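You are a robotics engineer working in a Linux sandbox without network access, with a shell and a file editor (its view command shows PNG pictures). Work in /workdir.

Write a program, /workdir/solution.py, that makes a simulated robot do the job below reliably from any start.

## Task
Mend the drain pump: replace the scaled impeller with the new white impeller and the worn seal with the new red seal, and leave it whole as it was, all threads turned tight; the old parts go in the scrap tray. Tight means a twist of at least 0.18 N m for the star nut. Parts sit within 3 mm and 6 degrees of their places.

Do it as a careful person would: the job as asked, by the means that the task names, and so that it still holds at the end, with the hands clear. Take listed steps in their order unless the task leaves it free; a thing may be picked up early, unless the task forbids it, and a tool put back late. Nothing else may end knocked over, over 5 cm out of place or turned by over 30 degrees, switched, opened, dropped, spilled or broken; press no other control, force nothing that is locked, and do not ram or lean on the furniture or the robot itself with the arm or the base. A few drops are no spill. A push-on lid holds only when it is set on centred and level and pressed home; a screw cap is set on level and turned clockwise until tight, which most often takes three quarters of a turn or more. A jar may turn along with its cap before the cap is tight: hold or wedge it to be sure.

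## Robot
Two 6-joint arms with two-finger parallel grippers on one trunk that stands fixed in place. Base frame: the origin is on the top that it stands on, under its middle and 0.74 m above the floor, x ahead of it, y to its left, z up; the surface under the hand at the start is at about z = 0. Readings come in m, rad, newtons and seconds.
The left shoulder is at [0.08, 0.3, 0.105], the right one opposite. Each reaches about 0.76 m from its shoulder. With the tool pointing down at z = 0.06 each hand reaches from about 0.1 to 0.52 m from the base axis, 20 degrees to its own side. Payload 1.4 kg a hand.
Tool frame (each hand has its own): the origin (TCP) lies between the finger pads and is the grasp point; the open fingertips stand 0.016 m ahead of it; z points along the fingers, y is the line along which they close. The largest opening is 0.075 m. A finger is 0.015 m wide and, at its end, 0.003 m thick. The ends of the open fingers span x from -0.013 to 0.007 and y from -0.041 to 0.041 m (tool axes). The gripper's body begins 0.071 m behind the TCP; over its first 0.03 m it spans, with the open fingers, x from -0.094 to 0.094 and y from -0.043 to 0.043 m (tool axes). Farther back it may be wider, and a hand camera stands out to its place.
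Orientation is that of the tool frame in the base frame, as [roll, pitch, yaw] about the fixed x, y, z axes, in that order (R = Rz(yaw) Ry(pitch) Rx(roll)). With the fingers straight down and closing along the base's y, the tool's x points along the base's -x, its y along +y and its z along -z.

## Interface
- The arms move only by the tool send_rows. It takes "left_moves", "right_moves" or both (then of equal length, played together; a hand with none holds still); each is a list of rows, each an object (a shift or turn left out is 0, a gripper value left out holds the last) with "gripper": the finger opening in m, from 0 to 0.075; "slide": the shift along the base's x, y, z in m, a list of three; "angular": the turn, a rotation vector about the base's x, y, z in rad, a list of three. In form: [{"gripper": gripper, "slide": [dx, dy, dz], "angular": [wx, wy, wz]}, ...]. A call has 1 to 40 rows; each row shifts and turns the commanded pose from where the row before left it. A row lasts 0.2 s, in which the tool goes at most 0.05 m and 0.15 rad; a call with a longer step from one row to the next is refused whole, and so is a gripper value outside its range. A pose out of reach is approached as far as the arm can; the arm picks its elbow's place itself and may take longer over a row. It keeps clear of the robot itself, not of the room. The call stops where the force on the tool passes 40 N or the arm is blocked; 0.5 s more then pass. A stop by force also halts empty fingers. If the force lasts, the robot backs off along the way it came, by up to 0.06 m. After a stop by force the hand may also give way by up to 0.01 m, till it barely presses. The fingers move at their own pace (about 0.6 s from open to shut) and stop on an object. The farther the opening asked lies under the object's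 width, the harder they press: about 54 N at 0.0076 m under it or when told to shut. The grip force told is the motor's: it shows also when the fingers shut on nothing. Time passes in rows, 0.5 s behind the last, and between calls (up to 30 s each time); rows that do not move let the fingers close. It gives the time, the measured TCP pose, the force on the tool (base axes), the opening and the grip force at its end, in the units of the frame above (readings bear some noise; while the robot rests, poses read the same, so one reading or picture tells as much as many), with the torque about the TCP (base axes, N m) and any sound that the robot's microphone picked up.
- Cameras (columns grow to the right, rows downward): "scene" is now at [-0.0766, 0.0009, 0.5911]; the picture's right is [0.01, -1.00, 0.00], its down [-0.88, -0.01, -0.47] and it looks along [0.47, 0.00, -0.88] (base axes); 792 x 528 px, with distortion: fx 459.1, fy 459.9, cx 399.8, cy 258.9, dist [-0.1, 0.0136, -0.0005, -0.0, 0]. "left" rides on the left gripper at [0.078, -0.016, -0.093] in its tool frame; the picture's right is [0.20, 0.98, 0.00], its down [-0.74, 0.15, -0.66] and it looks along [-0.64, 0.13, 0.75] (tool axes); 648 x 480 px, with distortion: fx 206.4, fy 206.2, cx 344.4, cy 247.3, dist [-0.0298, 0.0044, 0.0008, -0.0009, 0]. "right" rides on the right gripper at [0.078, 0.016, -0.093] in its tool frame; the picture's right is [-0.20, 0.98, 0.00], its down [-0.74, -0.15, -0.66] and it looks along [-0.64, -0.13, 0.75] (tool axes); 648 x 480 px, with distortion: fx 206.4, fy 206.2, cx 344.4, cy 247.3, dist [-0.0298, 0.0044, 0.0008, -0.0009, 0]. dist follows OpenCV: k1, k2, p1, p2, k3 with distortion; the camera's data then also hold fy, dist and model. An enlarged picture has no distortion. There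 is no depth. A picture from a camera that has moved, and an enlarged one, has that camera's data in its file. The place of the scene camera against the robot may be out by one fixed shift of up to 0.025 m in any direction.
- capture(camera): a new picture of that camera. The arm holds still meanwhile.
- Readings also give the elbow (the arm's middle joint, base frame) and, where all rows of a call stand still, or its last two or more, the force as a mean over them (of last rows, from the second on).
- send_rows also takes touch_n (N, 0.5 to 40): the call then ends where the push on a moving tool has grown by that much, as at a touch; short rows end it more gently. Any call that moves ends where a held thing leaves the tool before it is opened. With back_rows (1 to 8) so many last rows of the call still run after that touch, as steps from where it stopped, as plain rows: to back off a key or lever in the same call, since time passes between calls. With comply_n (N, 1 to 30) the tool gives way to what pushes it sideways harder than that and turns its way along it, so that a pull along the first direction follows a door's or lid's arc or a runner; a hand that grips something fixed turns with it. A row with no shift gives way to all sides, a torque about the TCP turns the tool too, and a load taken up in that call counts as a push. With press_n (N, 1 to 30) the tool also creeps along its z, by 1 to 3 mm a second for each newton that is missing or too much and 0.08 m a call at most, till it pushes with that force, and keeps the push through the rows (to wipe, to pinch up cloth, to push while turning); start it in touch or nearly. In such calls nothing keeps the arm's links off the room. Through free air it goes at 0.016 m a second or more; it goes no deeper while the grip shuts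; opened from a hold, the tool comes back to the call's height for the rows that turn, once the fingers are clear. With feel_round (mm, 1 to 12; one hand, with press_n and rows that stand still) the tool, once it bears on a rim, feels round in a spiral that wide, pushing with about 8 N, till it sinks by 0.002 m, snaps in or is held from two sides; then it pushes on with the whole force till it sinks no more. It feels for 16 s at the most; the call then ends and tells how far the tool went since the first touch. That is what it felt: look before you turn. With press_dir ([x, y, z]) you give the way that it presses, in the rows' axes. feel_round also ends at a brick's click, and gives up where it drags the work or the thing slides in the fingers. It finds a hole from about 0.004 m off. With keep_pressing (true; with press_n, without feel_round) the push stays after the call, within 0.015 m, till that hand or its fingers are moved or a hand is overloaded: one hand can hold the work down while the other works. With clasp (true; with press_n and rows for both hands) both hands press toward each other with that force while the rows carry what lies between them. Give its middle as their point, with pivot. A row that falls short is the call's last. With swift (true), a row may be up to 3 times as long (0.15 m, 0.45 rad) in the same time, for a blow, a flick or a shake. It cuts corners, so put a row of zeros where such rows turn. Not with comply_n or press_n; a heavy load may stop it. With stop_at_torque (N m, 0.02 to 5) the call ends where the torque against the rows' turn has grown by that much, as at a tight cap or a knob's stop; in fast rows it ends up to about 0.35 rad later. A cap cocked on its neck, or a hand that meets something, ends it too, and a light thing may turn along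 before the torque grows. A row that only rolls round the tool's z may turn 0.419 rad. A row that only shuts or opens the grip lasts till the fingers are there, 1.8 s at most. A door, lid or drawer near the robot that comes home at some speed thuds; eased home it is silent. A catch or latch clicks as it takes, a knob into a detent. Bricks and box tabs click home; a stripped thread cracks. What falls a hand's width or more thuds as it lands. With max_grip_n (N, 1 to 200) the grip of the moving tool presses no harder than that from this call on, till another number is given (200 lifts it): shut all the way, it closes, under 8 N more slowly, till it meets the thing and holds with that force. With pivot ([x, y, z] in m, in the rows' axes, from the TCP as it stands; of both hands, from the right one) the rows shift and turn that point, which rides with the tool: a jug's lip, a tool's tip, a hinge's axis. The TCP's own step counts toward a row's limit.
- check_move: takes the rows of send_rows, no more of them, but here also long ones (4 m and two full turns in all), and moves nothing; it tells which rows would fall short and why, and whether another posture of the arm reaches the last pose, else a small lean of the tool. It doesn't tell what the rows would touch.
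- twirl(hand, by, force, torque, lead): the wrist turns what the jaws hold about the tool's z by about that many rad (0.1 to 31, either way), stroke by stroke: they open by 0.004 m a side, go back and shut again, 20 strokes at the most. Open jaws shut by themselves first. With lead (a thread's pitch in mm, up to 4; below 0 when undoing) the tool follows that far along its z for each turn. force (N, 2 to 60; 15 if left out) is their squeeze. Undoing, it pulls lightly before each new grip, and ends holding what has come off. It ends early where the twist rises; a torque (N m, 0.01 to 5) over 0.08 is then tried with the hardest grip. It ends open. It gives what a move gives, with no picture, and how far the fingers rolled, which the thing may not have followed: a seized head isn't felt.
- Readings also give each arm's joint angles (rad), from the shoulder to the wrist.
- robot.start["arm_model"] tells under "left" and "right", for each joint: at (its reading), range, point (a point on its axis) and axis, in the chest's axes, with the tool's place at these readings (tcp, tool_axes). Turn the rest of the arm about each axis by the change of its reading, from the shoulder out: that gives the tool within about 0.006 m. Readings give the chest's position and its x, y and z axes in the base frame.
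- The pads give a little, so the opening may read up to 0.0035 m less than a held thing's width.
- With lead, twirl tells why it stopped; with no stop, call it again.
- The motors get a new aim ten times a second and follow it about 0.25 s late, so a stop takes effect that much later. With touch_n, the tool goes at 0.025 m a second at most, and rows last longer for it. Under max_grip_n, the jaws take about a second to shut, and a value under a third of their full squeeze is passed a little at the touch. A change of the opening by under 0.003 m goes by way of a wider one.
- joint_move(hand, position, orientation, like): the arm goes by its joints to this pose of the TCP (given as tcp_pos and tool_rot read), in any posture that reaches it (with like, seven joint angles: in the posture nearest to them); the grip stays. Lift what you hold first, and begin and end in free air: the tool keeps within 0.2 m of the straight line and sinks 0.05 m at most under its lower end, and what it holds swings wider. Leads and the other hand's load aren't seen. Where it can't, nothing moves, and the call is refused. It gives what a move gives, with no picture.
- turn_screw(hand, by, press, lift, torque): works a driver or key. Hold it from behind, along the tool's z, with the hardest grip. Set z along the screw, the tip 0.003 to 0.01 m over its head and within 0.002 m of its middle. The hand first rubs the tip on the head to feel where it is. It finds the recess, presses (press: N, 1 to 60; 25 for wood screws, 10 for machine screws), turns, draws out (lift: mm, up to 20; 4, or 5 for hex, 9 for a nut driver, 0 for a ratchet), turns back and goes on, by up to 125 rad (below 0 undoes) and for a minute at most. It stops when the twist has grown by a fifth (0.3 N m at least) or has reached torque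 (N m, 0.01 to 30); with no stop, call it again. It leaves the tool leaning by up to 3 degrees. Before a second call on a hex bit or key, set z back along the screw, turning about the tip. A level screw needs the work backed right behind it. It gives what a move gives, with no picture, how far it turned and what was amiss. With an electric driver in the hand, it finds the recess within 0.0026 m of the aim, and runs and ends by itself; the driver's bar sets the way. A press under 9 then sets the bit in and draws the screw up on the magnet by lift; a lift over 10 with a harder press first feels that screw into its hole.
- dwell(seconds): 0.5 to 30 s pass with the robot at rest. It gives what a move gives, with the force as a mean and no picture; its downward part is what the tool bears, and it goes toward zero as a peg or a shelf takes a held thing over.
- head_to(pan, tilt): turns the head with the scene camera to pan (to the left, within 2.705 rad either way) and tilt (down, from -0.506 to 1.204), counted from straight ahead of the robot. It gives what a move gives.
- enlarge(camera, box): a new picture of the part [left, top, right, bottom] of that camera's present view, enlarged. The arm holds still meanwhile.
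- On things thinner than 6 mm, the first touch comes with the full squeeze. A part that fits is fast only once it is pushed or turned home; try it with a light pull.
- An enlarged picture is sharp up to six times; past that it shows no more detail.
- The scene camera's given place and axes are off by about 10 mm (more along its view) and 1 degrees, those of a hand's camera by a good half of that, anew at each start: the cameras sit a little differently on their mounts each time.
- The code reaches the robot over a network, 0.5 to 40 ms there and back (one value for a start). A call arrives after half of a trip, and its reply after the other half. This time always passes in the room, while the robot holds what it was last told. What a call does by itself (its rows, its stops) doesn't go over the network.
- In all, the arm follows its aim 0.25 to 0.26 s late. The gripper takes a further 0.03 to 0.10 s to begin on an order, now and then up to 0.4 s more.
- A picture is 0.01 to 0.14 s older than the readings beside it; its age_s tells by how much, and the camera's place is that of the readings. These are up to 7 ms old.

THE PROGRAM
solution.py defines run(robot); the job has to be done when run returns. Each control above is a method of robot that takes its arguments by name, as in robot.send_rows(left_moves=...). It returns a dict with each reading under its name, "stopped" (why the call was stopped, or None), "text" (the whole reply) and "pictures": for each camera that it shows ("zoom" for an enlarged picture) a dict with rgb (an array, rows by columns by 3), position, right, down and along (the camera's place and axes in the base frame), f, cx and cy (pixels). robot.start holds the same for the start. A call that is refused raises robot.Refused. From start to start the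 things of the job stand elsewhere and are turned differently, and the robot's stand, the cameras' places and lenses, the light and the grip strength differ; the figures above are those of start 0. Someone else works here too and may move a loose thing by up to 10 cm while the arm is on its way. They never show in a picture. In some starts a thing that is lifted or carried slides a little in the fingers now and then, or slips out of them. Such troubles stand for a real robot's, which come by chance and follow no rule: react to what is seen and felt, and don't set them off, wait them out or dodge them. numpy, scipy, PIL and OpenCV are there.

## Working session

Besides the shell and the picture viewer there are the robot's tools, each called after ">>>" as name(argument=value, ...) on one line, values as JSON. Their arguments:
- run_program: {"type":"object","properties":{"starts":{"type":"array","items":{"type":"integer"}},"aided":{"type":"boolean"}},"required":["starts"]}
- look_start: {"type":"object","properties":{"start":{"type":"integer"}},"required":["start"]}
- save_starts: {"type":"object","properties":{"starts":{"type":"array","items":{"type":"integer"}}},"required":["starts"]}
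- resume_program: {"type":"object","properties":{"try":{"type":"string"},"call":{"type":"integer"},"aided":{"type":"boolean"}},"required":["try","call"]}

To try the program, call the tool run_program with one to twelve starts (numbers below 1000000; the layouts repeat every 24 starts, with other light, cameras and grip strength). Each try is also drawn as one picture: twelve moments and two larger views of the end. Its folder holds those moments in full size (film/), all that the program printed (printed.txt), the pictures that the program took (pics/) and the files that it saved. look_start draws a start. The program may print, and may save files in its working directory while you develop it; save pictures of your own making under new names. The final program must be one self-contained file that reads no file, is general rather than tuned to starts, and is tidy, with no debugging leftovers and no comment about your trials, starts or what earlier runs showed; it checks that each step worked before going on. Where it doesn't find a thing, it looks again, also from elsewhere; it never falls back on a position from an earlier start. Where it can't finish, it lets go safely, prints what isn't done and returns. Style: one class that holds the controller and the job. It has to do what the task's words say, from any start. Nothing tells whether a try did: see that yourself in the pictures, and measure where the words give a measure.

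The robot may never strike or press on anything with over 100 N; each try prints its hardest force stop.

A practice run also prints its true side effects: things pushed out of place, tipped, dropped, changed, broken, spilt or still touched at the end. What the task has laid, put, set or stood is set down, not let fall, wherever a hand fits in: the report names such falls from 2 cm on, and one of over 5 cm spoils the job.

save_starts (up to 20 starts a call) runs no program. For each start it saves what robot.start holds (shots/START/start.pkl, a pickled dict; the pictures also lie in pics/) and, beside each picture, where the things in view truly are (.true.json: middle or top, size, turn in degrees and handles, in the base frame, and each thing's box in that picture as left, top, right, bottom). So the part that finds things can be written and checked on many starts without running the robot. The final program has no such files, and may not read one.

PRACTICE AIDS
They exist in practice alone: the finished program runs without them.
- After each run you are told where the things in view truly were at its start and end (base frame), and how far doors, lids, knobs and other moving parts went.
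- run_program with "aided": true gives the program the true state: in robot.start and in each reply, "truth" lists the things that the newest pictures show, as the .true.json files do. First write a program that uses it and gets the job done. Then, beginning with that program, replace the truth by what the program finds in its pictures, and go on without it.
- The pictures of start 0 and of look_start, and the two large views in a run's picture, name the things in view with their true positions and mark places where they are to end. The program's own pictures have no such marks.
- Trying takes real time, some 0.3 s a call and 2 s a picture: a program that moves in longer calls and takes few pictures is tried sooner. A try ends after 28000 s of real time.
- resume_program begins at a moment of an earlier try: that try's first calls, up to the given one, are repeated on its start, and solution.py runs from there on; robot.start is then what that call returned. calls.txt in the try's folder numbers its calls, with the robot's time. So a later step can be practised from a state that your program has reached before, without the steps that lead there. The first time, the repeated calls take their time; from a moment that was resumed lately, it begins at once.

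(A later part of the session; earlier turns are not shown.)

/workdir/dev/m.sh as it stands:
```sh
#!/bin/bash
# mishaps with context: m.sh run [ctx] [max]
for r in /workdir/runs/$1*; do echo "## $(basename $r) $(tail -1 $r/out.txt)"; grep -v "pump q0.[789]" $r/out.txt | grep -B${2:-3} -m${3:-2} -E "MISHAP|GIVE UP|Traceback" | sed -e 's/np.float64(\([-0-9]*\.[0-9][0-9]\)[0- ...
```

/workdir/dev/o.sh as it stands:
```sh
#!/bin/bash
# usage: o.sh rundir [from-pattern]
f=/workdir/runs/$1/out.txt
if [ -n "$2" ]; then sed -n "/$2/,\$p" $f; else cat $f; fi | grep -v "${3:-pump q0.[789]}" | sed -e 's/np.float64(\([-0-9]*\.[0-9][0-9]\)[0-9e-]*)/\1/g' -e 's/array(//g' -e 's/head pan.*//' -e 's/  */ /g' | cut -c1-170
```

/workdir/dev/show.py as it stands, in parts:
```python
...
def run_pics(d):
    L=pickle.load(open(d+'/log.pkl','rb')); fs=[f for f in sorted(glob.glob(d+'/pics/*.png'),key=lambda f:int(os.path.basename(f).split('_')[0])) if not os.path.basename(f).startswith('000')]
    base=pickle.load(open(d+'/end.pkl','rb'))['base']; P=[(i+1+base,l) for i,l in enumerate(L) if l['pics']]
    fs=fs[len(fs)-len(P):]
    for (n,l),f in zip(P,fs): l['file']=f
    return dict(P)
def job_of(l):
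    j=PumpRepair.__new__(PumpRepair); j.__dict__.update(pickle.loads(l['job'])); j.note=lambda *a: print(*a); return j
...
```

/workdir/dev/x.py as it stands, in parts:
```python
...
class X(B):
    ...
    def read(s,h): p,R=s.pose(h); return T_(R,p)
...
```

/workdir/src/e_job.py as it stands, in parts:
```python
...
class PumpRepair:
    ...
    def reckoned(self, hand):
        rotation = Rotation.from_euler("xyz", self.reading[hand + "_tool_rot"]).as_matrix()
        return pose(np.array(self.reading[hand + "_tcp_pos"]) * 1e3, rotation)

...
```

>>> run_program(starts=[2,3,4,5,6,10,23,8], aided=true)

```text
start 2: the program ran to its end; ended at 1275 s after 912 calls; force stops 0; side effects: none; picture: runs/015_start2/film.png
truly, at the start (base frame, m): white impeller middle [0.098, -0.123, 0.027], turned -106.0 degrees; red seal middle [0.29, -0.078, 0.021], turned -67.0 degrees; pump housing middle [0.167, 0.15, 0.091], turned -90.0 degrees; clamp ring middle [0.2, 0.15, 0.097], turned -90.0 degrees; star nut middle [0.243, 0.15, 0.105], turned -90.0 degrees; star nut middle [0.156, 0.2, 0.105], turned -90.0 degrees; star nut middle [0.156, 0.1, 0.105], turned -90.0 degrees; worn seal middle [0.185, 0.15, 0.058], turned -90.0 degrees; second bench meter range knob middle [0.363, -0.371, 0.05], turned to 0.0 degrees (shut 0.0, open 180.0); bench meter middle [0.49, -0.31, 0.045], turned -90.0 degrees; pump leaflet middle [0.488, 0.155, 0.133], turned -83.0 degrees; spares block middle [0.277, -0.048, 0.011], turned -67.0 degrees; notebook middle [0.505, -0.594, 0.007], turned -95.0 degrees; scrap tray middle [0.23, 0.477, 0.015], turned -54.0 degrees
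truly, at the end (base frame, m): red seal middle [0.185, 0.151, 0.058], turned 67.0 degrees; pump housing middle [0.167, 0.15, 0.091], turned -90.0 degrees; clamp ring middle [0.199, 0.149, 0.097], turned -90.0 degrees; star nut middle [0.243, 0.15, 0.105], turned -64.0 degrees; star nut middle [0.156, 0.2, 0.105], turned 16.0 degrees; star nut middle [0.156, 0.1, 0.105], turned -42.0 degrees; worn seal middle [0.249, 0.457, 0.007], turned -47.0 degrees; scrap top [0.229, 0.478, 0.004], turned -54.0 degrees; scrap tray middle [0.229, 0.478, 0.015], turned -54.0 degrees; second bench meter range knob middle [0.363, -0.371, 0.05], turned to 0.0 degrees (shut 0.0, open 180.0); door lock middle [0.135, -0.745, 0.01], turned -82.0 degrees; notebook middle [0.505, -0.594, 0.007], turned -95.0 degrees; bench meter middle [0.49, -0.31, 0.045], turned -90.0 degrees; brown mailer left inner wall middle [0.097, -0.86, 0.002], turned to 0.0 degrees (shut 90.0, open 0.0); brown mailer left wall top middle [0.097, -0.894, 0.002], turned to 0.0 degrees (shut 90.0, open 0.0)
truly, parts that move: second bench meter range knob turns from 0 (shut) to 180 (open) degrees: 0 at the start, 0 to 0 on the way, 0 at the end; brown mailer left inner wall turns from 90 (shut) to 0 (open) degrees: 0 at the start, 0 to 0 on the way, 0 at the end; brown mailer left wall top turns from 90 (shut) to 0 (open) degrees: 0 at the start, 0 to 0 on the way, 0 at the end

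start 3: the program ran to its end; ended at 1104 s after 742 calls; force stops 0; side effects: none; picture: runs/015_start3/film.png
truly, at the start (base frame, m): white impeller middle [0.313, 0.27, 0.027], turned -107.0 degrees; red seal middle [0.305, -0.081, 0.021], turned -57.0 degrees; pump housing middle [0.167, 0.15, 0.091], turned -90.0 degrees; clamp ring middle [0.2, 0.15, 0.097], turned -90.0 degrees; star nut middle [0.243, 0.15, 0.105], turned -90.0 degrees; star nut middle [0.156, 0.2, 0.105], turned -90.0 degrees; star nut middle [0.156, 0.1, 0.105], turned -90.0 degrees; worn seal middle [0.185, 0.15, 0.058], turned -90.0 degrees; scrap top [0.133, 0.499, 0.004], turned -63.0 degrees; second bench meter range knob middle [0.363, -0.37, 0.05], turned to 0.0 degrees (shut 0.0, open 180.0); pump leaflet middle [0.486, 0.27, 0.133], turned -92.0 degrees; bench meter middle [0.49, -0.31, 0.045], turned -90.0 degrees; spares block middle [0.288, -0.054, 0.011], turned -57.0 degrees; notebook middle [0.505, -0.594, 0.007], turned -95.0 degrees; scrap tray middle [0.133, 0.499, 0.015], turned -63.0 degrees
truly, at the end (base frame, m): white impeller middle [0.184, 0.15, 0.053], turned 131.0 degrees; red seal middle [0.185, 0.149, 0.058], turned -125.0 degrees; pump housing middle [0.167, 0.151, 0.091], turned -90.0 degrees; clamp ring middle [0.177, 0.163, 0.097], turned 30.0 degrees; star nut middle [0.243, 0.15, 0.105], turned -38.0 degrees; star nut middle [0.156, 0.2, 0.105], turned -51.0 degrees; star nut middle [0.156, 0.1, 0.105], turned -66.0 degrees; scaled impeller middle [0.122, 0.527, 0.031], turned 40.0 degrees; worn seal middle [0.15, 0.473, 0.007], turned -28.0 degrees; scrap tray middle [0.137, 0.496, 0.015], turned -63.0 degrees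; second bench meter range knob middle [0.363, -0.37, 0.05], turned to 0.0 degrees (shut 0.0, open 180.0); door lock middle [0.135, -0.745, 0.01], turned -82.0 degrees; notebook middle [0.505, -0.594, 0.007], turned -95.0 degrees; bench meter middle [0.49, -0.31, 0.045], turned -90.0 degrees; pump leaflet middle [0.486, 0.27, 0.133], turned -92.0 degrees; brown mailer left inner wall middle [0.097, -0.86, 0.002], turned to 0.0 degrees (shut 90.0, open 0.0)
truly, parts that move: second bench meter range knob turns from 0 (shut) to 180 (open) degrees: 0 at the start, 0 to 0 on the way, 0 at the end; brown mailer left inner wall turns from 90 (shut) to 0 (open) degrees: 0 at the start, 0 to 0 on the way, 0 at the end

start 4: the program ran to its end; ended at 590 s after 304 calls; force stops 0; side effects: none; picture: runs/015_start4/film.png
truly, at the start (base frame, m): white impeller middle [0.289, -0.167, 0.027], turned -168.0 degrees; red seal middle [0.131, -0.517, 0.021], turned -111.0 degrees; pump housing middle [0.167, -0.15, 0.091], turned -90.0 degrees; clamp ring middle [0.2, -0.15, 0.097], turned -90.0 degrees; star nut middle [0.243, -0.15, 0.105], turned -90.0 degrees; star nut middle [0.156, -0.1, 0.105], turned -90.0 degrees; star nut middle [0.156, -0.2, 0.105], turned -90.0 degrees; worn seal middle [0.185, -0.15, 0.058], turned -90.0 degrees; scrap top [0.234, 0.171, 0.004], turned -126.0 degrees; pump leaflet middle [0.505, -0.152, 0.133], turned -91.0 degrees; scrap tray middle [0.234, 0.171, 0.015], turned -126.0 degrees; bench meter middle [0.49, -0.61, 0.045], turned -90.0 degrees; spares block middle [0.143, -0.487, 0.011], turned -111.0 degrees; second bench meter range knob middle [0.363, -0.671, 0.05], turned to 0.0 degrees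 (shut 0.0, open 180.0)
truly, at the end (base frame, m): white impeller middle [0.289, -0.167, 0.027], turned -168.0 degrees; red seal middle [0.131, -0.517, 0.021], turned -111.0 degrees; pump housing middle [0.342, -0.264, 0.031], turned -4.0 degrees; clamp ring middle [0.319, 0.004, 0.009], turned -43.0 degrees; star nut middle [0.179, -0.005, 0.013], turned -43.0 degrees; star nut middle [0.285, -0.294, 0.013], turned -143.0 degrees; star nut middle [0.319, -0.378, 0.013], turned -145.0 degrees; scaled impeller middle [0.185, -0.15, 0.053], turned -90.0 degrees; worn seal middle [0.184, -0.149, 0.059], turned -90.0 degrees; scrap top [0.234, 0.171, 0.004], turned -126.0 degrees; spares block middle [0.143, -0.487, 0.011], turned -111.0 degrees; second bench meter range knob middle [0.363, -0.671, 0.05], turned to 0.0 degrees (shut 0.0, open 180.0); bench meter middle [0.491, -0.61, 0.045], turned -90.0 degrees; scrap tray middle [0.234, 0.171, 0.015], turned -126.0 degrees
truly, parts that move: second bench meter range knob turns from 0 (shut) to 180 (open) degrees: 0 at the start, 0 to 0 on the way, 0 at the end
Stopped because the left arm was stopped: out of reach. Not done: scrap the worn seal, scrap the scaled impeller, fit the white impeller, fit the red seal, fit the housing, fit the clamp ring, screw on the first nut, screw on the second nut, screw on the third nut, tighten the first nut, tighten the second nut, tighten the third nut, clear the hands.

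start 5: the program ran to its end; ended at 1111 s after 746 calls; force stops 0; side effects: none; picture: runs/015_start5/film.png
truly, at the start (base frame, m): white impeller middle [0.393, -0.246, 0.027], turned 154.0 degrees; red seal middle [0.156, -0.172, 0.021], turned -123.0 degrees; pump housing middle [0.167, 0.05, 0.091], turned -90.0 degrees; clamp ring middle [0.2, 0.05, 0.097], turned -90.0 degrees; star nut middle [0.243, 0.05, 0.105], turned -90.0 degrees; star nut middle [0.156, 0.1, 0.105], turned -90.0 degrees; star nut middle [0.156, 0.0, 0.105], turned -90.0 degrees; scrap top [0.26, 0.36, 0.004], turned -64.0 degrees; bench meter middle [0.49, -0.41, 0.045], turned -90.0 degrees; scrap tray middle [0.26, 0.36, 0.015], turned -64.0 degrees; second bench meter range knob middle [0.363, -0.471, 0.05], turned to 0.0 degrees (shut 0.0, open 180.0); pump leaflet middle [0.503, 0.092, 0.133], turned -94.0 degrees; spares block middle [0.173, -0.145, 0.011], turned -123.0 degrees; notebook middle [0.505, -0.694, 0.007], turned -95.0 degrees
truly, at the end (base frame, m): red seal middle [0.185, 0.051, 0.058], turned -113.0 degrees; pump housing middle [0.166, 0.05, 0.091], turned -90.0 degrees; clamp ring middle [0.199, 0.049, 0.097], turned -90.0 degrees; star nut middle [0.243, 0.05, 0.105], turned 139.0 degrees; star nut middle [0.156, 0.1, 0.105], turned -49.0 degrees; star nut middle [0.156, 0.0, 0.105], turned -17.0 degrees; scaled impeller middle [0.245, 0.404, 0.031], turned 3.0 degrees; worn seal middle [0.275, 0.341, 0.007], turned -74.0 degrees; scrap top [0.258, 0.366, 0.004], turned -63.0 degrees; second bench meter range knob middle [0.363, -0.471, 0.05], turned to 0.0 degrees (shut 0.0, open 180.0); scrap tray middle [0.258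, 0.366, 0.015], turned -63.0 degrees; bench meter middle [0.49, -0.41, 0.045], turned -90.0 degrees; spares block middle [0.173, -0.146, 0.011], turned -122.0 degrees; door lock middle [0.135, -0.845, 0.01], turned -82.0 degrees; notebook middle [0.505, -0.694, 0.007], turned -95.0 degrees
truly, parts that move: second bench meter range knob turns from 0 (shut) to 180 (open) degrees: 0 at the start, 0 to 0 on the way, 0 at the end

start 6: the program ran to its end; ended at 1145 s after 741 calls; force stops 0; side effects: none; picture: runs/015_start6/film.png
truly, at the start (base frame, m): white impeller middle [0.211, -0.193, 0.027], turned 50.0 degrees; red seal middle [0.262, -0.423, 0.021], turned -102.0 degrees; pump housing middle [0.167, -0.05, 0.091], turned -90.0 degrees; clamp ring middle [0.2, -0.05, 0.097], turned -90.0 degrees; star nut middle [0.243, -0.05, 0.105], turned -90.0 degrees; star nut middle [0.156, 0.0, 0.105], turned -90.0 degrees; star nut middle [0.156, -0.1, 0.105], turned -90.0 degrees; scrap top [0.288, 0.243, 0.004], turned -103.0 degrees; scrap tray middle [0.288, 0.243, 0.015], turned -103.0 degrees; spares block middle [0.269, -0.392, 0.011], turned -102.0 degrees; bench meter middle [0.49, -0.51, 0.045], turned -90.0 degrees; second bench meter range knob middle [0.363, -0.571, 0.05], turned to 0.0 degrees (shut 0.0, open 180.0); pump leaflet middle [0.482, 0.004, 0.133], turned -90.0 degrees
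truly, at the end (base frame, m): red seal middle [0.184, -0.05, 0.058], turned -13.0 degrees; pump housing middle [0.166, -0.05, 0.091], turned -90.0 degrees; clamp ring middle [0.199, -0.051, 0.097], turned -90.0 degrees; star nut middle [0.243, -0.05, 0.105], turned -37.0 degrees; star nut middle [0.156, 0.0, 0.105], turned -116.0 degrees; star nut middle [0.156, -0.1, 0.105], turned -14.0 degrees; scaled impeller middle [0.285, 0.209, 0.031], turned -42.0 degrees; worn seal middle [0.298, 0.272, 0.007], turned -99.0 degrees; scrap top [0.288, 0.243, 0.004], turned -103.0 degrees; spares block middle [0.269, -0.391, 0.011], turned -102.0 degrees; second bench meter range knob middle [0.363, -0.571, 0.05], turned to 0.0 degrees (shut 0.0, open 180.0); scrap tray middle [0.288, 0.243, 0.015], turned -103.0 degrees; bench meter middle [0.49, -0.51, 0.045], turned -90.0 degrees
truly, parts that move: second bench meter range knob turns from 0 (shut) to 180 (open) degrees: 0 at the start, 0 to 0 on the way, 0 at the end

start 10: the program ran to its end; ended at 1098 s after 726 calls; force stops 0; side effects: none; picture: runs/015_start10/film.png
truly, at the start (base frame, m): white impeller middle [0.081, -0.075, 0.027], turned -155.0 degrees; red seal middle [0.31, -0.295, 0.021], turned -89.0 degrees; pump housing middle [0.167, 0.05, 0.091], turned -90.0 degrees; clamp ring middle [0.2, 0.05, 0.097], turned -90.0 degrees; star nut middle [0.243, 0.05, 0.105], turned -90.0 degrees; star nut middle [0.156, 0.1, 0.105], turned -90.0 degrees; star nut middle [0.156, 0.0, 0.105], turned -90.0 degrees; worn seal middle [0.185, 0.05, 0.058], turned -90.0 degrees; scrap top [0.212, 0.377, 0.004], turned -93.0 degrees; spares block middle [0.309, -0.263, 0.011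], turned -89.0 degrees; bench meter middle [0.49, -0.41, 0.045], turned -90.0 degrees; scrap tray middle [0.212, 0.377, 0.015], turned -93.0 degrees; second bench meter range knob middle [0.363, -0.471, 0.05], turned to 0.0 degrees (shut 0.0, open 180.0); pump leaflet middle [0.419, 0.065, 0.133], turned -86.0 degrees; notebook middle [0.505, -0.694, 0.007], turned -95.0 degrees
truly, at the end (base frame, m): red seal middle [0.184, 0.05, 0.058], turned -165.0 degrees; pump housing middle [0.166, 0.051, 0.091], turned -90.0 degrees; clamp ring middle [0.199, 0.051, 0.097], turned -90.0 degrees; star nut middle [0.243, 0.05, 0.105], turned -40.0 degrees; star nut middle [0.156, 0.1, 0.105], turned -42.0 degrees; star nut middle [0.156, 0.0, 0.105], turned 141.0 degrees; scaled impeller middle [0.207, 0.35, 0.031], turned 48.0 degrees; worn seal middle [0.214, 0.41, 0.007], turned -50.0 degrees; scrap top [0.208, 0.382, 0.004], turned -93.0 degrees; scrap tray middle [0.208, 0.382, 0.015], turned -93.0 degrees; second bench meter range knob middle [0.363, -0.471, 0.05], turned to 0.0 degrees (shut 0.0, open 180.0); spares block middle [0.31, -0.263, 0.011], turned -89.0 degrees; bench meter middle [0.49, -0.41, 0.045], turned -90.0 degrees; door lock middle [0.135, -0.845, 0.01], turned -82.0 degrees; notebook middle [0.505, -0.694, 0.007], turned -95.0 degrees
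truly, parts that move: second bench meter range knob turns from 0 (shut) to 180 (open) degrees: 0 at the start, 0 to 0 on the way, 0 at the end

start 23: the program ran to its end; ended at 1086 s after 722 calls; force stops 0; side effects: none; picture: runs/015_start23/film.png
truly, at the start (base frame, m): white impeller middle [0.09, -0.469, 0.027], turned 122.0 degrees; red seal middle [0.243, -0.421, 0.021], turned -128.0 degrees; pump housing middle [0.167, -0.15, 0.091], turned -90.0 degrees; clamp ring middle [0.2, -0.15, 0.097], turned -90.0 degrees; star nut middle [0.243, -0.15, 0.105], turned -90.0 degrees; star nut middle [0.156, -0.1, 0.105], turned -90.0 degrees; star nut middle [0.156, -0.2, 0.105], turned -90.0 degrees; scrap top [0.247, 0.064, 0.004], turned -89.0 degrees; spares block middle [0.263, -0.396, 0.011], turned -128.0 degrees; pump leaflet middle [0.479, -0.229, 0.133], turned -91.0 degrees; scrap tray middle [0.247, 0.064, 0.015], turned -89.0 degrees; bench meter middle [0.49, -0.61, 0.045], turned -90.0 degrees; second bench meter range knob middle [0.363, -0.671, 0.05], turned to 0.0 degrees (shut 0.0, open 180.0)
truly, at the end (base frame, m): red seal middle [0.185, -0.149, 0.058], turned -90.0 degrees; pump housing middle [0.166, -0.15, 0.091], turned -91.0 degrees; clamp ring middle [0.199, -0.149, 0.097], turned -90.0 degrees; star nut middle [0.243, -0.15, 0.105], turned -41.0 degrees; star nut middle [0.156, -0.1, 0.105], turned -94.0 degrees; star nut middle [0.156, -0.2, 0.105], turned -85.0 degrees; scaled impeller middle [0.248, 0.098, 0.031], turned 24.0 degrees; worn seal middle [0.251, 0.033, 0.007], turned 15.0 degrees; scrap top [0.247, 0.064, 0.004], turned -89.0 degrees; spares block middle [0.263, -0.395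, 0.011], turned -128.0 degrees; second bench meter range knob middle [0.363, -0.671, 0.05], turned to 0.0 degrees (shut 0.0, open 180.0); bench meter middle [0.49, -0.61, 0.045], turned -90.0 degrees; pump leaflet middle [0.479, -0.229, 0.133], turned -91.0 degrees
truly, parts that move: second bench meter range knob turns from 0 (shut) to 180 (open) degrees: 0 at the start, 0 to 0 on the way, 0 at the end

start 8: the program ran to its end; ended at 491 s after 306 calls; force stops 0; side effects: dp old seal is still touched; picture: runs/015_start8/film.png
truly, at the start (base frame, m): white impeller middle [0.232, -0.35, 0.027], turned 138.0 degrees; red seal middle [0.148, -0.53, 0.021], turned -64.0 degrees; pump housing middle [0.167, -0.15, 0.091], turned -90.0 degrees; clamp ring middle [0.2, -0.15, 0.097], turned -90.0 degrees; star nut middle [0.243, -0.15, 0.105], turned -90.0 degrees; star nut middle [0.156, -0.1, 0.105], turned -90.0 degrees; star nut middle [0.156, -0.2, 0.105], turned -90.0 degrees; worn seal middle [0.185, -0.15, 0.058], turned -90.0 degrees; scrap top [0.162, 0.104, 0.004], turned -62.0 degrees; pump leaflet middle [0.472, -0.174, 0.133], turned -94.0 degrees; spares block middle [0.134, -0.501, 0.011], turned -64.0 degrees; scrap tray middle [0.162, 0.104, 0.015], turned -62.0 degrees; bench meter middle [0.49, -0.61, 0.045], turned -90.0 degrees; second bench meter range knob middle [0.363, -0.671, 0.05], turned to 0.0 degrees (shut 0.0, open 180.0)
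truly, at the end (base frame, m): white impeller middle [0.232, -0.35, 0.027], turned 138.0 degrees; red seal middle [0.148, -0.53, 0.021], turned -64.0 degrees; pump housing middle [0.058, -0.59, 0.031], turned -163.0 degrees; clamp ring middle [0.283, -0.479, 0.009], turned -180.0 degrees; star nut middle [0.307, -0.295, 0.013], turned -90.0 degrees; star nut middle [0.298, -0.021, 0.013], turned -61.0 degrees; worn seal middle [0.195, 0.137, 0.125], turned -16.0 degrees; scrap top [0.162, 0.104, 0.004], turned -62.0 degrees; scrap tray middle [0.162, 0.104, 0.015], turned -62.0 degrees; pump leaflet middle [0.478, -0.176, 0.133], turned -94.0 degrees
truly, parts that move: second bench meter range knob turns from 0 (shut) to 180 (open) degrees: 0 at the start, 0 to 0 on the way, 0 at the end
Stopped because there is no free place for the worn seal. Not done: scrap the worn seal, scrap the scaled impeller, fit the white impeller, fit the red seal, fit the housing, fit the clamp ring, screw on the first nut, screw on the second nut, screw on the third nut, tighten the first nut, tighten the second nut, tighten the third nut, clear the hands.
The hand could not be cleared: there is no free place for the worn seal.
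```

```bash
cd /workdir; dev/m.sh 015 5 6 | cut -c1-200 | head -150
```

```text
## 015_start10 726/1098 END real 1678
## 015_start2 912/1275 END real 1915
324/511 allowed left hand would fall short: row 14, 15, 16, 20, 21, 23, 24 (row 14: joint 4 at its end (1 is at the shoulder); short by 0.065 m and 0.017 rad; another
327/528 eye 0.95 [-4.5 -7.6 10.6 -0. -0. 0. ]
328/531 short out of reach head pan, tilt: [0.393, 1.138]
329/532 short out of reach head pan, tilt: [0.393, 1.138]
330/533 short out of reach head pan, tilt: [0.393, 1.138]
330/533 MISHAP ('the right arm was stopped: out of reach') 
332/535 short out of reach head pan, tilt: [0.393, 1.138]
333/536 short out of reach head pan, tilt: [0.393, 1.138]
334/537 short out of reach head pan, tilt: [0.393, 1.138]
334/537 MISHAP ('the right arm was stopped: out of reach') 
336/538 short out of reach head pan, tilt: [0.393, 1.138]
338/548 short out of reach head pan, tilt: [0.393, 1.138]
339/552 short out of reach head pan, tilt: [0.393, 1.138]
340/555 short out of reach head pan, tilt: [0.393, 1.138]
340/555 MISHAP ('the right arm was stopped: out of reach') 
--
370/593 allowed right hand would fall short: row 6, 7 (row 6: joint 4 at its end (1 is at the shoulder); short by 0.006 m and 0.017 rad; another posture of the arm re
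371/593 allowed right hand would fall short: row 7, 8, 9 (row 7: joint 4 at its end (1 is at the shoulder); short by 0.021 m and 0.035 rad; another posture of the arm
372/593 allowed right hand would fall short: row 5 (row 5: joint 4 at its end (1 is at the shoulder); short by 0.019 m and 0.0 rad; another posture of the arm reaches
373/593 allowed right hand would fall short: row 7, 8 (row 7: joint 4 at its end (1 is at the shoulder); short by 0.035 m and 0.017 rad; another posture of the arm re
374/593 allowed right hand would fall short: row 5, 6 (row 5: joint 4 at its end (1 is at the shoulder); short by 0.022 m and 0.0 rad; another posture of the arm reac
374/593 MISHAP ('the white impeller cannot be brought to the pump in this grip') 
--
554/749 fitted red seal q0.94 aside 0.9 above -0.3 askew 0.2 TRUE [185, 151, 59] yaw 68.0 tilt 0
554/749 ===== fit the housing
555/752 short out of reach head pan, tilt: [0.393, 1.138]
556/753 short out of reach head pan, tilt: [0.393, 1.138]
557/754 short out of reach head pan, tilt: [0.393, 1.138]
557/754 MISHAP ('the right arm was stopped: out of reach') 
## 015_start23 722/1086 END real 1688
265/452 standing q0.98 [ 4. 1.1 1.6 -0.1 -0.3 -0.1]
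271/458 set down worn seal [ 253.7 33.5 11.8] lag 16.8 [-0.1, 0.8, 7.9]
274/462 ===== scrap the scaled impeller
275/462 plan scaled impeller right -19.2 [-0. -0.2 -0. ]
282/477 short stopped in row 10 (right hand): the held thing left the tool; the commanded pose is now the measured one stopped in row 10 (right hand): the held thing left the tool; the comma
282/477 MISHAP ('the scaled impeller slipped out of the fingers') 
## 015_start3 741/1104 END real 1684
130/251 set down second nut [317.6 379.2 -1.6] lag 16.3 [1.2, 1.4, 15.0]
134/255 standing q0.70 [-1.6 0. -1. 0.2 0.1 0.2]
134/255 ===== take off the third nut
137/261 nut q0.90 aside 0.2 above 0.5 askew 0.6 TRUE [156, 100, 105] yaw -90.0 tilt 0
143/272 short stopped in row 18 (left hand): the held thing left the tool; the commanded pose is now the measured one stopped in row 18 (left hand): the held thing left the tool; the command
143/272 MISHAP Refused('row 2 steps farther than a row can; nothing moved') 
143/272 Traceback (most recent call last):
## 015_start4 304/590 END real 894
192/368 plan clamp ring right -14.6 [ 0. 0. 0.]
200/382 held q0.92 moved [-0.3 0.2 0.2 -0.1 0.4 0.4]
201/382 park clamp ring [ 296. -460. 0.] [-0. -0. -0.2]
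203/389 held q0.94 moved [-0. -0. 0. 0.1 -0. 0. ]
204/389 place taken 0 515
208/394 MISHAP ('something is in the way of the clamp ring') 
--
250/449 ===== scrap the worn seal
254/466 eye 0.97 [11. -6.2 -6.4 0. 0. 0. ]
255/470 short out of reach head pan, tilt: [-0.354, 1.026]
256/471 short out of reach head pan, tilt: [-0.354, 1.026]
257/472 short out of reach head pan, tilt: [-0.354, 1.026]
257/472 MISHAP ('the left arm was stopped: out of reach') 
259/473 short out of reach head pan, tilt: [-0.354, 1.026]
260/474 short out of reach head pan, tilt: [-0.354, 1.026]
261/475 short out of reach head pan, tilt: [-0.354, 1.026]
261/475 MISHAP ('the left arm was stopped: out of reach') 
--
268/480 allowed left hand would fall short: row 14 (row 14: joint 4 at its end (1 is at the shoulder); short by 0.047 m and 0.035 rad; another posture of the arm reac
269/480 plan worn seal left -49.7 [ 0.1 -0.2 0.7]
270/493 slack [-17.9 -10.2 -4.9 0. -0.1 -0. ]
271/493 pump not seen 0.46
272/493 pump not seen 0.51
272/493 MISHAP ('the pump is not in sight') 
--
276/502 allowed left hand would fall short: row 11 (row 11: joint 4 at its end (1 is at the shoulder); short by 0.035 m and 0.017 rad; another posture of the arm reac
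277/502 plan worn seal left -46.8 [ 0. 0. 2.]
278/512 short out of reach head pan, tilt: [-0.354, 1.026]
279/516 short out of reach head pan, tilt: [-0.354, 1.026]
280/520 short out of reach head pan, tilt: [-0.354, 1.026]
280/520 MISHAP ('the left arm was stopped: out of reach') 
--
286/525 allowed left hand would fall short: row 18, 19, 20 (row 18: joint 4 at its end (1 is at the shoulder); short by 0.011 m and 0.017 rad; another posture of the 
287/525 plan worn seal left -49.7 [ 0.1 -0.2 0.7]
288/538 short out of reach head pan, tilt: [-0.354, 1.026]
290/545 pump not seen 0.38
291/545 pump not seen 0.39
291/545 MISHAP ('the pump is not in sight') 
## 015_start5 746/1111 END real 1718
## 015_start6 741/1145 END real 1687
## 015_start8 306/483 END real 789
257/448 plan worn seal right -40.4 [ 0. 0. -0.8]
265/464 held q0.92 moved [ 0.3 -0. 1.5 -1.3 -0.1 -0. ]
268/470 relocate scrap tray 0.87869555 [ 1.4 1.4 -0.8]
269/470 held q0.98 moved [-0. 0. 0. -0.1 0. 0. ]
271/472 standing q1.00 [-0.6 0.8 0.7 0.8 -0.9 0.1]
276/477 MISHAP ('something is in the way of the worn seal') 
--
278/477 allowed right hand would fall short: row 9 (row 9: joint 4 at its end (1 is at the shoulder); short by 0.019 m and 0.017 rad; another posture of the arm reach
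279/477 park worn seal [ 284. -604. 0.] [ 0. -0. -0.5]
280/480 short out of reach head pan, tilt: [-0.503, 1.201]
281/482 short out of reach head pan, tilt: [-0.503, 1.201]
282/483 short out of reach head pan, tilt: [-0.503, 1.201]
282/483 MISHAP ('the right arm was stopped: out of reach') 
--
290/483 allowed right hand would fall short: row 8 (row 8: joint 4 at its end (1 is at the shoulder); short by 0.03 m and 0.017 rad; another posture of the arm reache
291/483 allowed right hand would fall short: row 1, 8 (row 1: joint 4 at its end (1 is at the shoulder); short by 0.01 m and 0.0 rad; another posture of the arm reach
292/483 allowed right hand would fall short: row 1, 8 (row 1: joint 4 at its end (1 is at the shoulder); short by 0.01 m and 0.0 rad; another posture of the arm reach
293/483 allowed right hand would fall short: row 1, 8, 9 (row 1: joint 4 at its end (1 is at the shoulder); short by 0.01 m and 0.0 rad; another posture of the arm re
294/483 allowed right hand would fall short: row 8 (row 8: joint 4 at its end (1 is at the shoulder); short by 0.035 m and 0.035 rad; another posture of the arm reach
294/483 GIVE UP there is no free place for the worn seal
```

```bash
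cd /workdir; dev/o.sh 015_start23 "scrap the scaled" | head -22; echo; dev/o.sh 015_start3 "take off the third" | head -34; python3 - <<'E'
import pickle
def show(run,a,b,name):
    L=pickle.load(open('runs/%s/log.pkl'%run,'rb'))
    for i in range(a,b):
        l=L[i]; h='left' if 'left_moves' in l['k'] else 'right'; r=l['r']
        if l['name']=='send_rows': print(i+1,len(l['k'][h+'_moves']),r['clock'],r[h+'_tcp_pos'],r[h+'_gripper_width'],r[h+'_gripper_force'],r['stopped'] and r['stopped'][:60],[x for x in r['text'].split('\n') if 'sound' in x or 'heard' in x], [k for k in r if 'sound' in k])
        if l['truth']: print('    ',l['tag'],[(t['centre'],t['yaw'],t['tilt']) for t in l['truth'] if t['name']==name])
show('015_start23',277,292,'scaled impeller'); show('015_start3',139,148,'star nut')
E
```

```text
274/462 ===== scrap the scaled impeller
275/462 plan scaled impeller right -19.2 [-0. -0.2 -0. ]
282/477 short stopped in row 10 (right hand): the held thing left the tool; the commanded pose is now the measured one stopped in row 10 (right hand): the held thing left
282/477 MISHAP LookupError('the scaled impeller slipped out of the fingers') 
285/481 fallen on seat 0.81 (1.28, -0.27, 0.01)
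286/481 plan scaled impeller right -19.2 [ 0. 0. 0.]
293/492 held q0.85 moved [-0. 0.5 1. 1.4 -0.4 0.1]
296/499 relocate scrap tray 0.7140163 [ 0.5 0.9 -1.1]
297/499 held q0.82 moved [ 0.1 -0.1 -0.2 -0. 0. -0.1]
299/501 standing q0.99 [ 0.4 -0.7 3.6 -0.5 -0.4 -0. ]
306/507 set down scaled impeller [ 251.5 100.1 6.7] lag 12.6 [0.2, 1.9, 8.4]
309/511 ===== fit the white impeller
310/511 plan white impeller right -16.2 [ 0. 0. 0.8]
313/523 relocate white impeller 0.7964511 [-5.3 -1.6 1.6]
315/525 standing q0.85 [ 0.4 -0.1 -0.6 0.5 0.9 0.7]
317/527 standing q0.81 [ 0.8 -0.5 0.1 0.5 0.9 0.1]
321/532 held q0.82 moved [ 0. 0.1 0.3 0.5 0.9 -0.1]
325/539 held q0.76 moved [ 0.1 0.2 0.1 0.1 -0. -0.1]
325/539 line up 34.0 [-0.7 0.9 42.1 0.3 0.1 0. ]
328/540 held q0.77 moved [ 0. 0. 0.2 -0.1 -0. -0. ]
328/540 line up 34.0 [-0. -0.4 35.1 -0.1 -0.1 0. ]
346/552 held q0.84 moved [ 0.1 0. -0.2 0.1 -0.1 -0.1]

134/255 ===== take off the third nut
137/261 nut q0.90 aside 0.2 above 0.5 askew 0.6 TRUE [156, 100, 105] yaw -90.0 tilt 0
143/272 short stopped in row 18 (left hand): the held thing left the tool; the commanded pose is now the measured one stopped in row 18 (left hand): the held thing left t
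143/272 MISHAP Refused('row 2 steps farther than a row can; nothing moved') 
143/272 Traceback (most recent call last):
 File "solution.py", line 1509, in persist
 return step(*arguments)
 File "solution.py", line 1478, in take_off
 self.take(name)
 ~~~~~~~~~^^^^^^
 File "solution.py", line 1155, in take
 self.unscrew(name)
 ~~~~~~~~~~~~^^^^^^
 File "solution.py", line 1428, in unscrew
 self.roll_to(name, height, -STROKE)
 ~~~~~~~~~~~~^^^^^^^^^^^^^^^^^^^^^^^
 File "solution.py", line 1412, in roll_to
 self.play([36] + self.swing(name, height, roll, 0.36), swift=True)
 ~~~~~~~~~^^^^^^^^^^^^^^^^^^^^^^^^^^^^^^^^^^^^^^^^^^^^^^^^^^^^^^^^^
 File "solution.py", line 659, in play
 reply = self.robot.send_rows(**{hand + "_moves": rows}, **options)
 File "solution.py", line 1546, in call
 r = getattr(s.r, name)(**k); j = s.job
 ~~~~~~~~~~~~^^
Refused: row 2 steps farther than a row can; nothing moved

146/280 slack [ 4.9 -6.1 -3.1 0. 0. 0. ]
148/280 nut q0.95 aside 0.4 above 0.5 askew 0.3 TRUE [156, 100, 105] yaw 22.0 tilt 0
179/351 pull 0.5 [-2.2, 0.8, -7.8]
184/360 pull 9.5 [0.0, -0.3, -0.9]
278 5 471.9 [0.1919, -0.1564, 0.0932] 0.0256 0.1 None [] []
     pump [([0.185, -0.15, 0.053], -90.0, 0)]
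     pump [([0.185, -0.15, 0.053], -90.0, 0)]
280 2 472.9 [0.1913, -0.1549, 0.0896] 0.0256 0.1 None [] []
     pump [([0.185, -0.15, 0.053], -90.0, 0)]
281 1 474.4 [0.1908, -0.1546, 0.0891] 0.0112 24.7 None [] []
     pump [([0.185, -0.15, 0.053], -90.0, 0)]
282 11 476.9 [0.1916, -0.1548, 0.1196] 0.0 0.2 stopped in row 10 (right hand): the held thing left the tool [] []
     pump [([0.185, -0.15, 0.053], -98.0, 0)]
283 1 477.8 [0.1915, -0.1547, 0.1197] 0.03 0.0 None [] []
     pump [([0.185, -0.15, 0.053], -98.0, 0)]
284 9 480.6 [0.1918, -0.1541, 0.1838] 0.075 0.0 None [] []
     pump [([0.185, -0.15, 0.053], -98.0, 0)]
     fallen [([0.185, -0.15, 0.053], -98.0, 0)]
     fallen [([0.185, -0.15, 0.053], -98.0, 0)]
287 10 486.6 [0.1937, -0.1524, 0.12] 0.0255 0.1 None [] []
     fallen [([0.185, -0.15, 0.053], -98.0, 0)]
     pump [([0.185, -0.15, 0.053], -98.0, 0)]
289 5 488.1 [0.1939, -0.1522, 0.0901] 0.0255 0.1 None [] []
     pump [([0.185, -0.15, 0.053], -98.0, 0)]
     pump [([0.185, -0.15, 0.053], -98.0, 0)]
291 1 489.8 [0.1945, -0.1524, 0.0896] 0.0112 24.4 None [] []
     pump [([0.185, -0.15, 0.053], -98.0, 1)]
292 11 492.5 [0.1944, -0.1521, 0.1253] 0.0112 24.7 None [] []
     pump [([0.186, -0.149, 0.089], -98.0, 1)]
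140 2 263.8 [0.1527, 0.0957, 0.1119] 0.0403 0.2 None [] []
     pump [([0.176, 0.009, 0.013], -22.0, 0), ([0.32, 0.377, 0.013], -12.0, 0), ([0.156, 0.1, 0.105], -90.0, 0)]
141 8 266.3 [0.1516, 0.0927, 0.1097] 0.0365 0.1 None [] []
     pump [([0.176, 0.009, 0.013], -22.0, 0), ([0.32, 0.377, 0.013], -12.0, 0), ([0.156, 0.1, 0.105], -90.0, 0)]
142 1 267.4 [0.15, 0.0945, 0.109] 0.0247 50.4 None [] []
     pump [([0.176, 0.009, 0.013], -22.0, 0), ([0.32, 0.377, 0.013], -12.0, 0), ([0.156, 0.1, 0.105], -90.0, 0)]
143 21 271.5 [0.1821, 0.099, 0.1083] 0.0 42.5 stopped in row 18 (left hand): the held thing left the tool; [] []
     pump [([0.176, 0.009, 0.013], -22.0, 0), ([0.32, 0.377, 0.013], -12.0, 0), ([0.156, 0.1, 0.105], 22.0, 0)]
144 1 272.5 [0.1786, 0.0969, 0.1084] 0.03 0.0 None [] []
     pump [([0.176, 0.009, 0.013], -22.0, 0), ([0.32, 0.377, 0.013], -12.0, 0), ([0.156, 0.1, 0.105], 22.0, 0)]
145 10 275.3 [0.1766, 0.0976, 0.1856] 0.0749 0.0 None [] []
     pump [([0.176, 0.009, 0.013], -22.0, 0), ([0.32, 0.377, 0.013], -12.0, 0), ([0.156, 0.1, 0.105], 22.0, 0)]
146 15 279.6 [0.1485, 0.097, 0.1464] 0.0395 0.1 None [] []
     pump [([0.176, 0.009, 0.013], -22.0, 0), ([0.32, 0.377, 0.013], -12.0, 0), ([0.156, 0.1, 0.105], 22.0, 0)]
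     fitted [([0.176, 0.009, 0.013], -22.0, 0), ([0.32, 0.377, 0.013], -12.0, 0), ([0.156, 0.1, 0.105], 22.0, 0)]
     part [([0.176, 0.009, 0.013], -22.0, 0), ([0.32, 0.377, 0.013], -12.0, 0), ([0.156, 0.1, 0.105], 22.0, 0)]
```

```bash
cd /workdir; python3 - <<'E'
import pickle, numpy as np
np.set_printoptions(suppress=True,precision=3,linewidth=200)
L=pickle.load(open('runs/015_start3/log.pkl','rb'))
for i in (139,140,141,142):
    l=L[i]; rows=l['k']['left_moves']; print(i+1,{k:v for k,v in l['k'].items() if 'moves' not in k}, l['r']['left_tcp_pos'],l['r']['left_tool_rot'],l['r']['left_joint angles'],l['r']['left_ft_force'],l['r']['left_moment'])
    print(np.cumsum([r.get('slide',[0,0,0]) for r in rows],0)[::3].T*1e3)
print(L[142]['r']['text'])
for i in range(148,165):
    l=L[i]
    if l['name']=='send_rows': print(i+1,l['r']['left_tcp_pos'],l['r']['left_gripper_width'],l['r']['left_joint angles'],l['r']['left_ft_force'])
E
```

```text
140 {} [0.1527, 0.0957, 0.1119] [-3.14, 0.018, 2.352] [1.089, -0.037, 0.0, 1.911, 1.251, 1.574, 0.3] [-1.0, 1.0, -0.9] [0.01, 0.04, -0.02]
[[-0.756]
 [-0.376]
 [-0.043]]
141 {'swift': True} [0.1516, 0.0927, 0.1097] [3.131, 0.012, -0.042] [1.332, -0.241, 0.0, 2.094, 1.281, 1.557, -1.852] [-0.9, 0.6, -1.6] [0.0, -0.02, 0.06]
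[[ 0.     0.311 -0.732]
 [ 0.    -1.38  -2.467]
 [ 0.    -0.081 -0.042]]
142 {'max_grip_n': 50} [0.15, 0.0945, 0.109] [3.14, 0.019, -0.042] [1.333, -0.239, 0.0, 2.094, 1.29, 1.552, -1.85] [-1.0, -0.1, 1.9] [0.1, 0.07, 0.09]
[[0.]
 [0.]
 [0.]]
143 {'swift': True} [0.1821, 0.099, 0.1083] [3.122, 0.14, 3.086] [0.963, -0.103, 0.0, 1.972, 1.203, 1.691, 0.904] [-1.3, 0.4, -0.9] [0.01, -0.04, -0.02]
[[ 0.277  1.045  1.524  1.557  1.152  0.437 -0.353]
 [ 0.03   0.411  1.124  1.956  2.632  2.947  2.79 ]
 [-0.001  0.034  0.121  0.243  0.393  0.558  0.731]]
clock: 271.5
left_tcp_pos: [0.1821, 0.099, 0.1083]
left_tool_rot: [3.122, 0.14, 3.086]
left_ft_force: [-1.3, 0.4, -0.9]
left_moment: [0.01, -0.04, -0.02]
left_gripper_width: 0.0
left_gripper_force: 42.5
left_joint angles: [0.963, -0.103, 0.0, 1.972, 1.203, 1.691, 0.904]
left_elbow: [0.0561, 0.3059, 0.368]
right_tcp_pos: [0.195, -0.51, 0.1847]
right_tool_rot: [-3.141, 0.251, 2.147]
right_ft_force: [-0.4, -0.3, 0.3]
right_moment: [0.0, -0.01, 0.0]
right_gripper_width: 0.0749
right_gripper_force: 0.1
right_joint angles: [-0.998, -0.122, 0.0, 1.688, 1.325, 1.571, -0.003]
right_elbow: [0.053, -0.2899, 0.367]
left joints allow a turn about the tool's z of: [3.142, -1.047]
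chest position: [-0.0001, 0.0001, 0.1051]
chest axes: [[1.0, 0.0, 0.0], [0.0, 1.0, 0.0], [0.0, 0.0, 1.0]]
head pan, tilt: [0.667, 1.136]
stopped in row 18 (left hand): the held thing left the tool; the commanded pose is now the measured one
149 [0.1552, 0.0965, 0.1134] 0.0395 [1.066, -0.023, 0.0, 1.894, 1.267, 1.56, 0.3] [0.3, -0.7, 2.0]
151 [0.1562, 0.0977, 0.1124] 0.0395 [1.063, -0.023, 0.0, 1.901, 1.264, 1.56, 0.297] [-0.1, -0.4, -0.4]
152 [0.1574, 0.0936, 0.1116] 0.0357 [1.314, -0.239, 0.0, 2.087, 1.281, 1.567, -1.845] [-0.6, 0.4, 1.9]
153 [0.1563, 0.0941, 0.111] 0.0247 [1.319, -0.241, 0.0, 2.091, 1.283, 1.569, -1.845] [-0.6, -0.4, -0.5]
154 [0.1556, 0.0979, 0.1106] 0.0247 [0.929, -0.236, 0.0, 2.091, 1.281, 1.564, 1.744] [-1.6, -0.5, 0.4]
155 [0.1579, 0.0941, 0.1133] 0.0357 [1.311, -0.237, 0.0, 2.08, 1.29, 1.566, -1.852] [0.5, -0.5, -0.3]
156 [0.1572, 0.0947, 0.1129] 0.0251 [1.312, -0.246, 0.0, 2.087, 1.288, 1.567, -1.855] [-0.6, -0.1, -0.6]
157 [0.1554, 0.0973, 0.1128] 0.0251 [0.934, -0.237, 0.0, 2.082, 1.29, 1.567, 1.758] [-0.1, -1.6, -0.6]
158 [0.158, 0.0928, 0.1143] 0.0357 [1.311, -0.237, 0.0, 2.077, 1.29, 1.564, -1.857] [-0.8, -1.0, 0.8]
159 [0.157, 0.0942, 0.1134] 0.0255 [1.316, -0.243, 0.0, 2.084, 1.29, 1.569, -1.854] [2.4, -1.5, 1.1]
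160 [0.1551, 0.0972, 0.1129] 0.0255 [0.937, -0.237, 0.0, 2.082, 1.292, 1.571, 1.759] [0.1, -2.0, 0.0]
161 [0.1578, 0.0928, 0.1142] 0.0365 [1.312, -0.239, 0.0, 2.079, 1.288, 1.567, -1.857] [-0.6, -2.1, 0.9]
162 [0.1581, 0.095, 0.1145] 0.0247 [1.309, -0.243, 0.0, 2.08, 1.295, 1.569, -1.857] [0.4, -0.6, 1.2]
163 [0.1554, 0.0972, 0.1142] 0.0247 [0.935, -0.236, 0.0, 2.077, 1.297, 1.567, 1.759] [-1.5, -0.3, -3.1]
164 [0.1577, 0.0923, 0.1162] 0.0357 [1.312, -0.237, 0.0, 2.068, 1.297, 1.567, -1.855] [1.1, -1.4, -0.2]
165 [0.1568, 0.0944, 0.1156] 0.0251 [1.316, -0.237, 0.0, 2.07, 1.306, 1.569, -1.855] [0.7, -0.7, 0.5]
```

```bash
cd /workdir; cat > /tmp/t7.py <<'E'
__name__='x'
import sys; sys.argv=['x','014_start2']
exec(open('/workdir/dev/show.py').read())
for run in sorted(glob.glob('/workdir/runs/015*')):
    P=run_pics(run); out=[]
    for n,l in P.items():
        if l['tag'] in ('pump','spot','fitted') :
            j=job_of(l)
            if j.hand is None: continue
            g=j.reckoned(j.hand)[:3,3]-j.command[j.hand][:3,3]; out.append((n,j.hand[0],g))
    print(run[-8:]); print('  '+' '.join('%d%s:%.0f,%.0f,%.0f'%(n,h,*g) for n,h,g in out[:34]))
E
python3 /tmp/t7.py
```

```text
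_start10
  18l:-1,-0,4 21l:0,0,2 80l:-2,1,1 83l:-2,-0,1 143l:-1,2,2 146l:-1,1,1 209l:-2,1,1 211l:-1,0,2 234l:-1,0,-1 236l:-1,0,0 259l:-2,-0,2 261l:-1,-1,2 268l:-1,-1,0 283l:-1,1,2 285l:-1,1,2 292l:1,2,1 310l:-0,-1,0 347l:0,-0,-1 360r:0,0,1 396r:-1,1,-3 401l:-0,1,2 434l:-0,-0,-2 438l:0,1,1 476l:0,1,-1 480l:-0,2,1 513l:1,-0,-3 525l:1,0,-3 537l:1,-2,-3 543l:-1,-2,0 548l:-1,-0,2 582l:0,-1,-1 594l:-0,-1,-0 606l:-2,-1,-1 612l:0,-1,0
5_start2
  22l:-1,1,0 25l:-1,2,1 77l:-1,-0,3 80l:-2,-1,1 140l:0,2,2 143l:-0,0,1 203l:1,-1,0 205l:0,0,1 227l:0,0,1 229l:-1,2,-1 253l:-2,2,-0 255l:-1,2,1 262l:-1,2,2 277l:-1,4,2 279l:-1,3,2 286l:-2,-0,0 356r:-1,-3,1 407l:-1,1,2 450l:1,2,-1 501r:-0,-0,2 553r:-1,-1,-24 565l:-0,3,3 604l:-1,3,-3 608l:-1,2,-0 646l:1,3,-2 650l:0,3,1 690l:1,2,-1 702l:1,2,-2 714l:0,2,-3 720l:2,-1,-0 725l:1,-1,3 728l:1,-1,4 731l:3,1,3 768l:1,-1,0
_start23
  18r:-1,-1,2 21r:-1,-0,1 80r:0,-2,2 83r:1,-2,3 135r:1,-1,3 138r:1,-1,3 192r:1,-0,3 194r:1,-1,3 217r:1,-1,2 219r:1,-1,2 244r:-0,-1,4 246r:1,0,5 262r:0,-1,7 277r:0,-2,4 279r:1,-2,4 288r:-0,0,1 290r:0,1,1 296r:-0,-2,1 313r:-1,1,0 350r:0,-0,-2 354r:-1,-0,1 390r:-1,1,-3 394r:-1,-0,1 434r:1,0,-4 438r:0,0,1 475r:1,-1,-3 479r:0,-0,0 513r:-1,-1,-4 525r:-1,-0,-3 537r:-0,-0,-2 543r:0,1,-1 548r:-1,1,3 582r:0,-0,-1 594r:1,1,-1
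5_start3
  18l:1,1,0 21l:-0,-1,-0 80l:-2,-5,0 83l:-3,-3,-1 136l:-4,-2,-4 139l:-5,-3,-2 147l:0,0,0 150l:-1,-2,-1 206l:-0,-0,1 208l:1,0,3 232l:1,-1,4 234l:0,-0,0 255l:2,-1,3 257l:2,-0,3 264l:2,-3,2 278l:3,-1,3 280l:1,-1,4 287l:1,-2,2 304l:1,-0,3 340l:2,-2,-1 355l:1,-1,4 398l:1,1,-1 403l:0,2,4 441l:3,-2,-0 445l:1,0,2 488l:2,1,-1 492l:-0,-0,3 526l:1,-1,1 538l:1,-1,1 550l:1,-1,-0 556l:0,-2,-1 561l:-2,0,1 564l:-2,-0,3 601l:1,-0,1
5_start4
  18r:0,-0,1 21r:-1,0,2 80r:-2,2,2 83r:-1,1,3 136r:0,-2,5 139r:-0,-2,4 194r:-2,-1,7 196r:-1,-2,6 229r:1,0,0 231r:0,-1,-1 271l:0,0,0 272l:0,0,0 290l:-0,5,4 291l:-0,5,4
5_start5
  18l:1,1,0 21l:-2,0,1 77l:-1,2,2 80l:-2,1,3 140l:-1,3,4 143l:-1,3,1 210l:-1,2,-1 212l:-1,5,-1 235l:-1,4,2 237l:0,3,3 261l:-3,3,1 263l:-2,2,3 270l:-3,3,0 285l:-0,2,1 287l:-1,3,3 294l:0,5,0 321r:1,-1,-3 361r:-0,0,2 365r:1,1,0 400r:0,0,-0 405l:-0,4,1 441l:-2,4,-1 445l:-1,4,-0 483l:-2,3,-2 487l:-1,3,2 523l:-1,3,-2 535l:-2,3,-2 547l:-1,4,-2 556l:-1,1,-1 561l:0,-1,3 601l:-2,-1,-0 613l:-1,0,-2 625l:-2,1,-1 631l:-1,-1,-1
5_start6
  18r:-0,-1,2 21r:-0,-0,0 80r:-1,-1,3 83r:-1,-2,2 143r:-4,-4,2 146r:-5,-3,2 212r:-5,-3,1 214r:-5,-4,0 238r:-4,-4,1 240r:-4,-4,1 272l:-0,0,2 274l:0,-1,5 281l:1,-0,2 296l:1,-1,-2 298l:-0,-1,-1 304l:0,-2,-0 322r:-4,-2,1 361r:-4,-3,-1 366r:-3,-3,4 405r:-4,-3,-2 409r:-4,-4,2 441r:-4,-4,-1 445r:-4,-3,3 488r:-3,-3,-1 492r:-4,-4,4 528r:-2,-4,1 540r:-2,-3,1 552r:-2,-3,1 561r:-0,-2,0 566r:-0,-2,1 600r:1,-1,-1 612r:2,1,-2 624r:2,1,-0 630r:0,0,-1
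5_start8
  18r:-1,1,0 21r:-0,0,0 89r:-1,-2,4 92r:-2,-1,3 152r:0,-3,5 155r:0,-3,5 209r:1,-1,5 211r:1,-2,4 234r:-1,-1,5 236r:-1,-2,5 259r:0,-2,7 261r:-0,-3,6 268r:-0,-4,6
```

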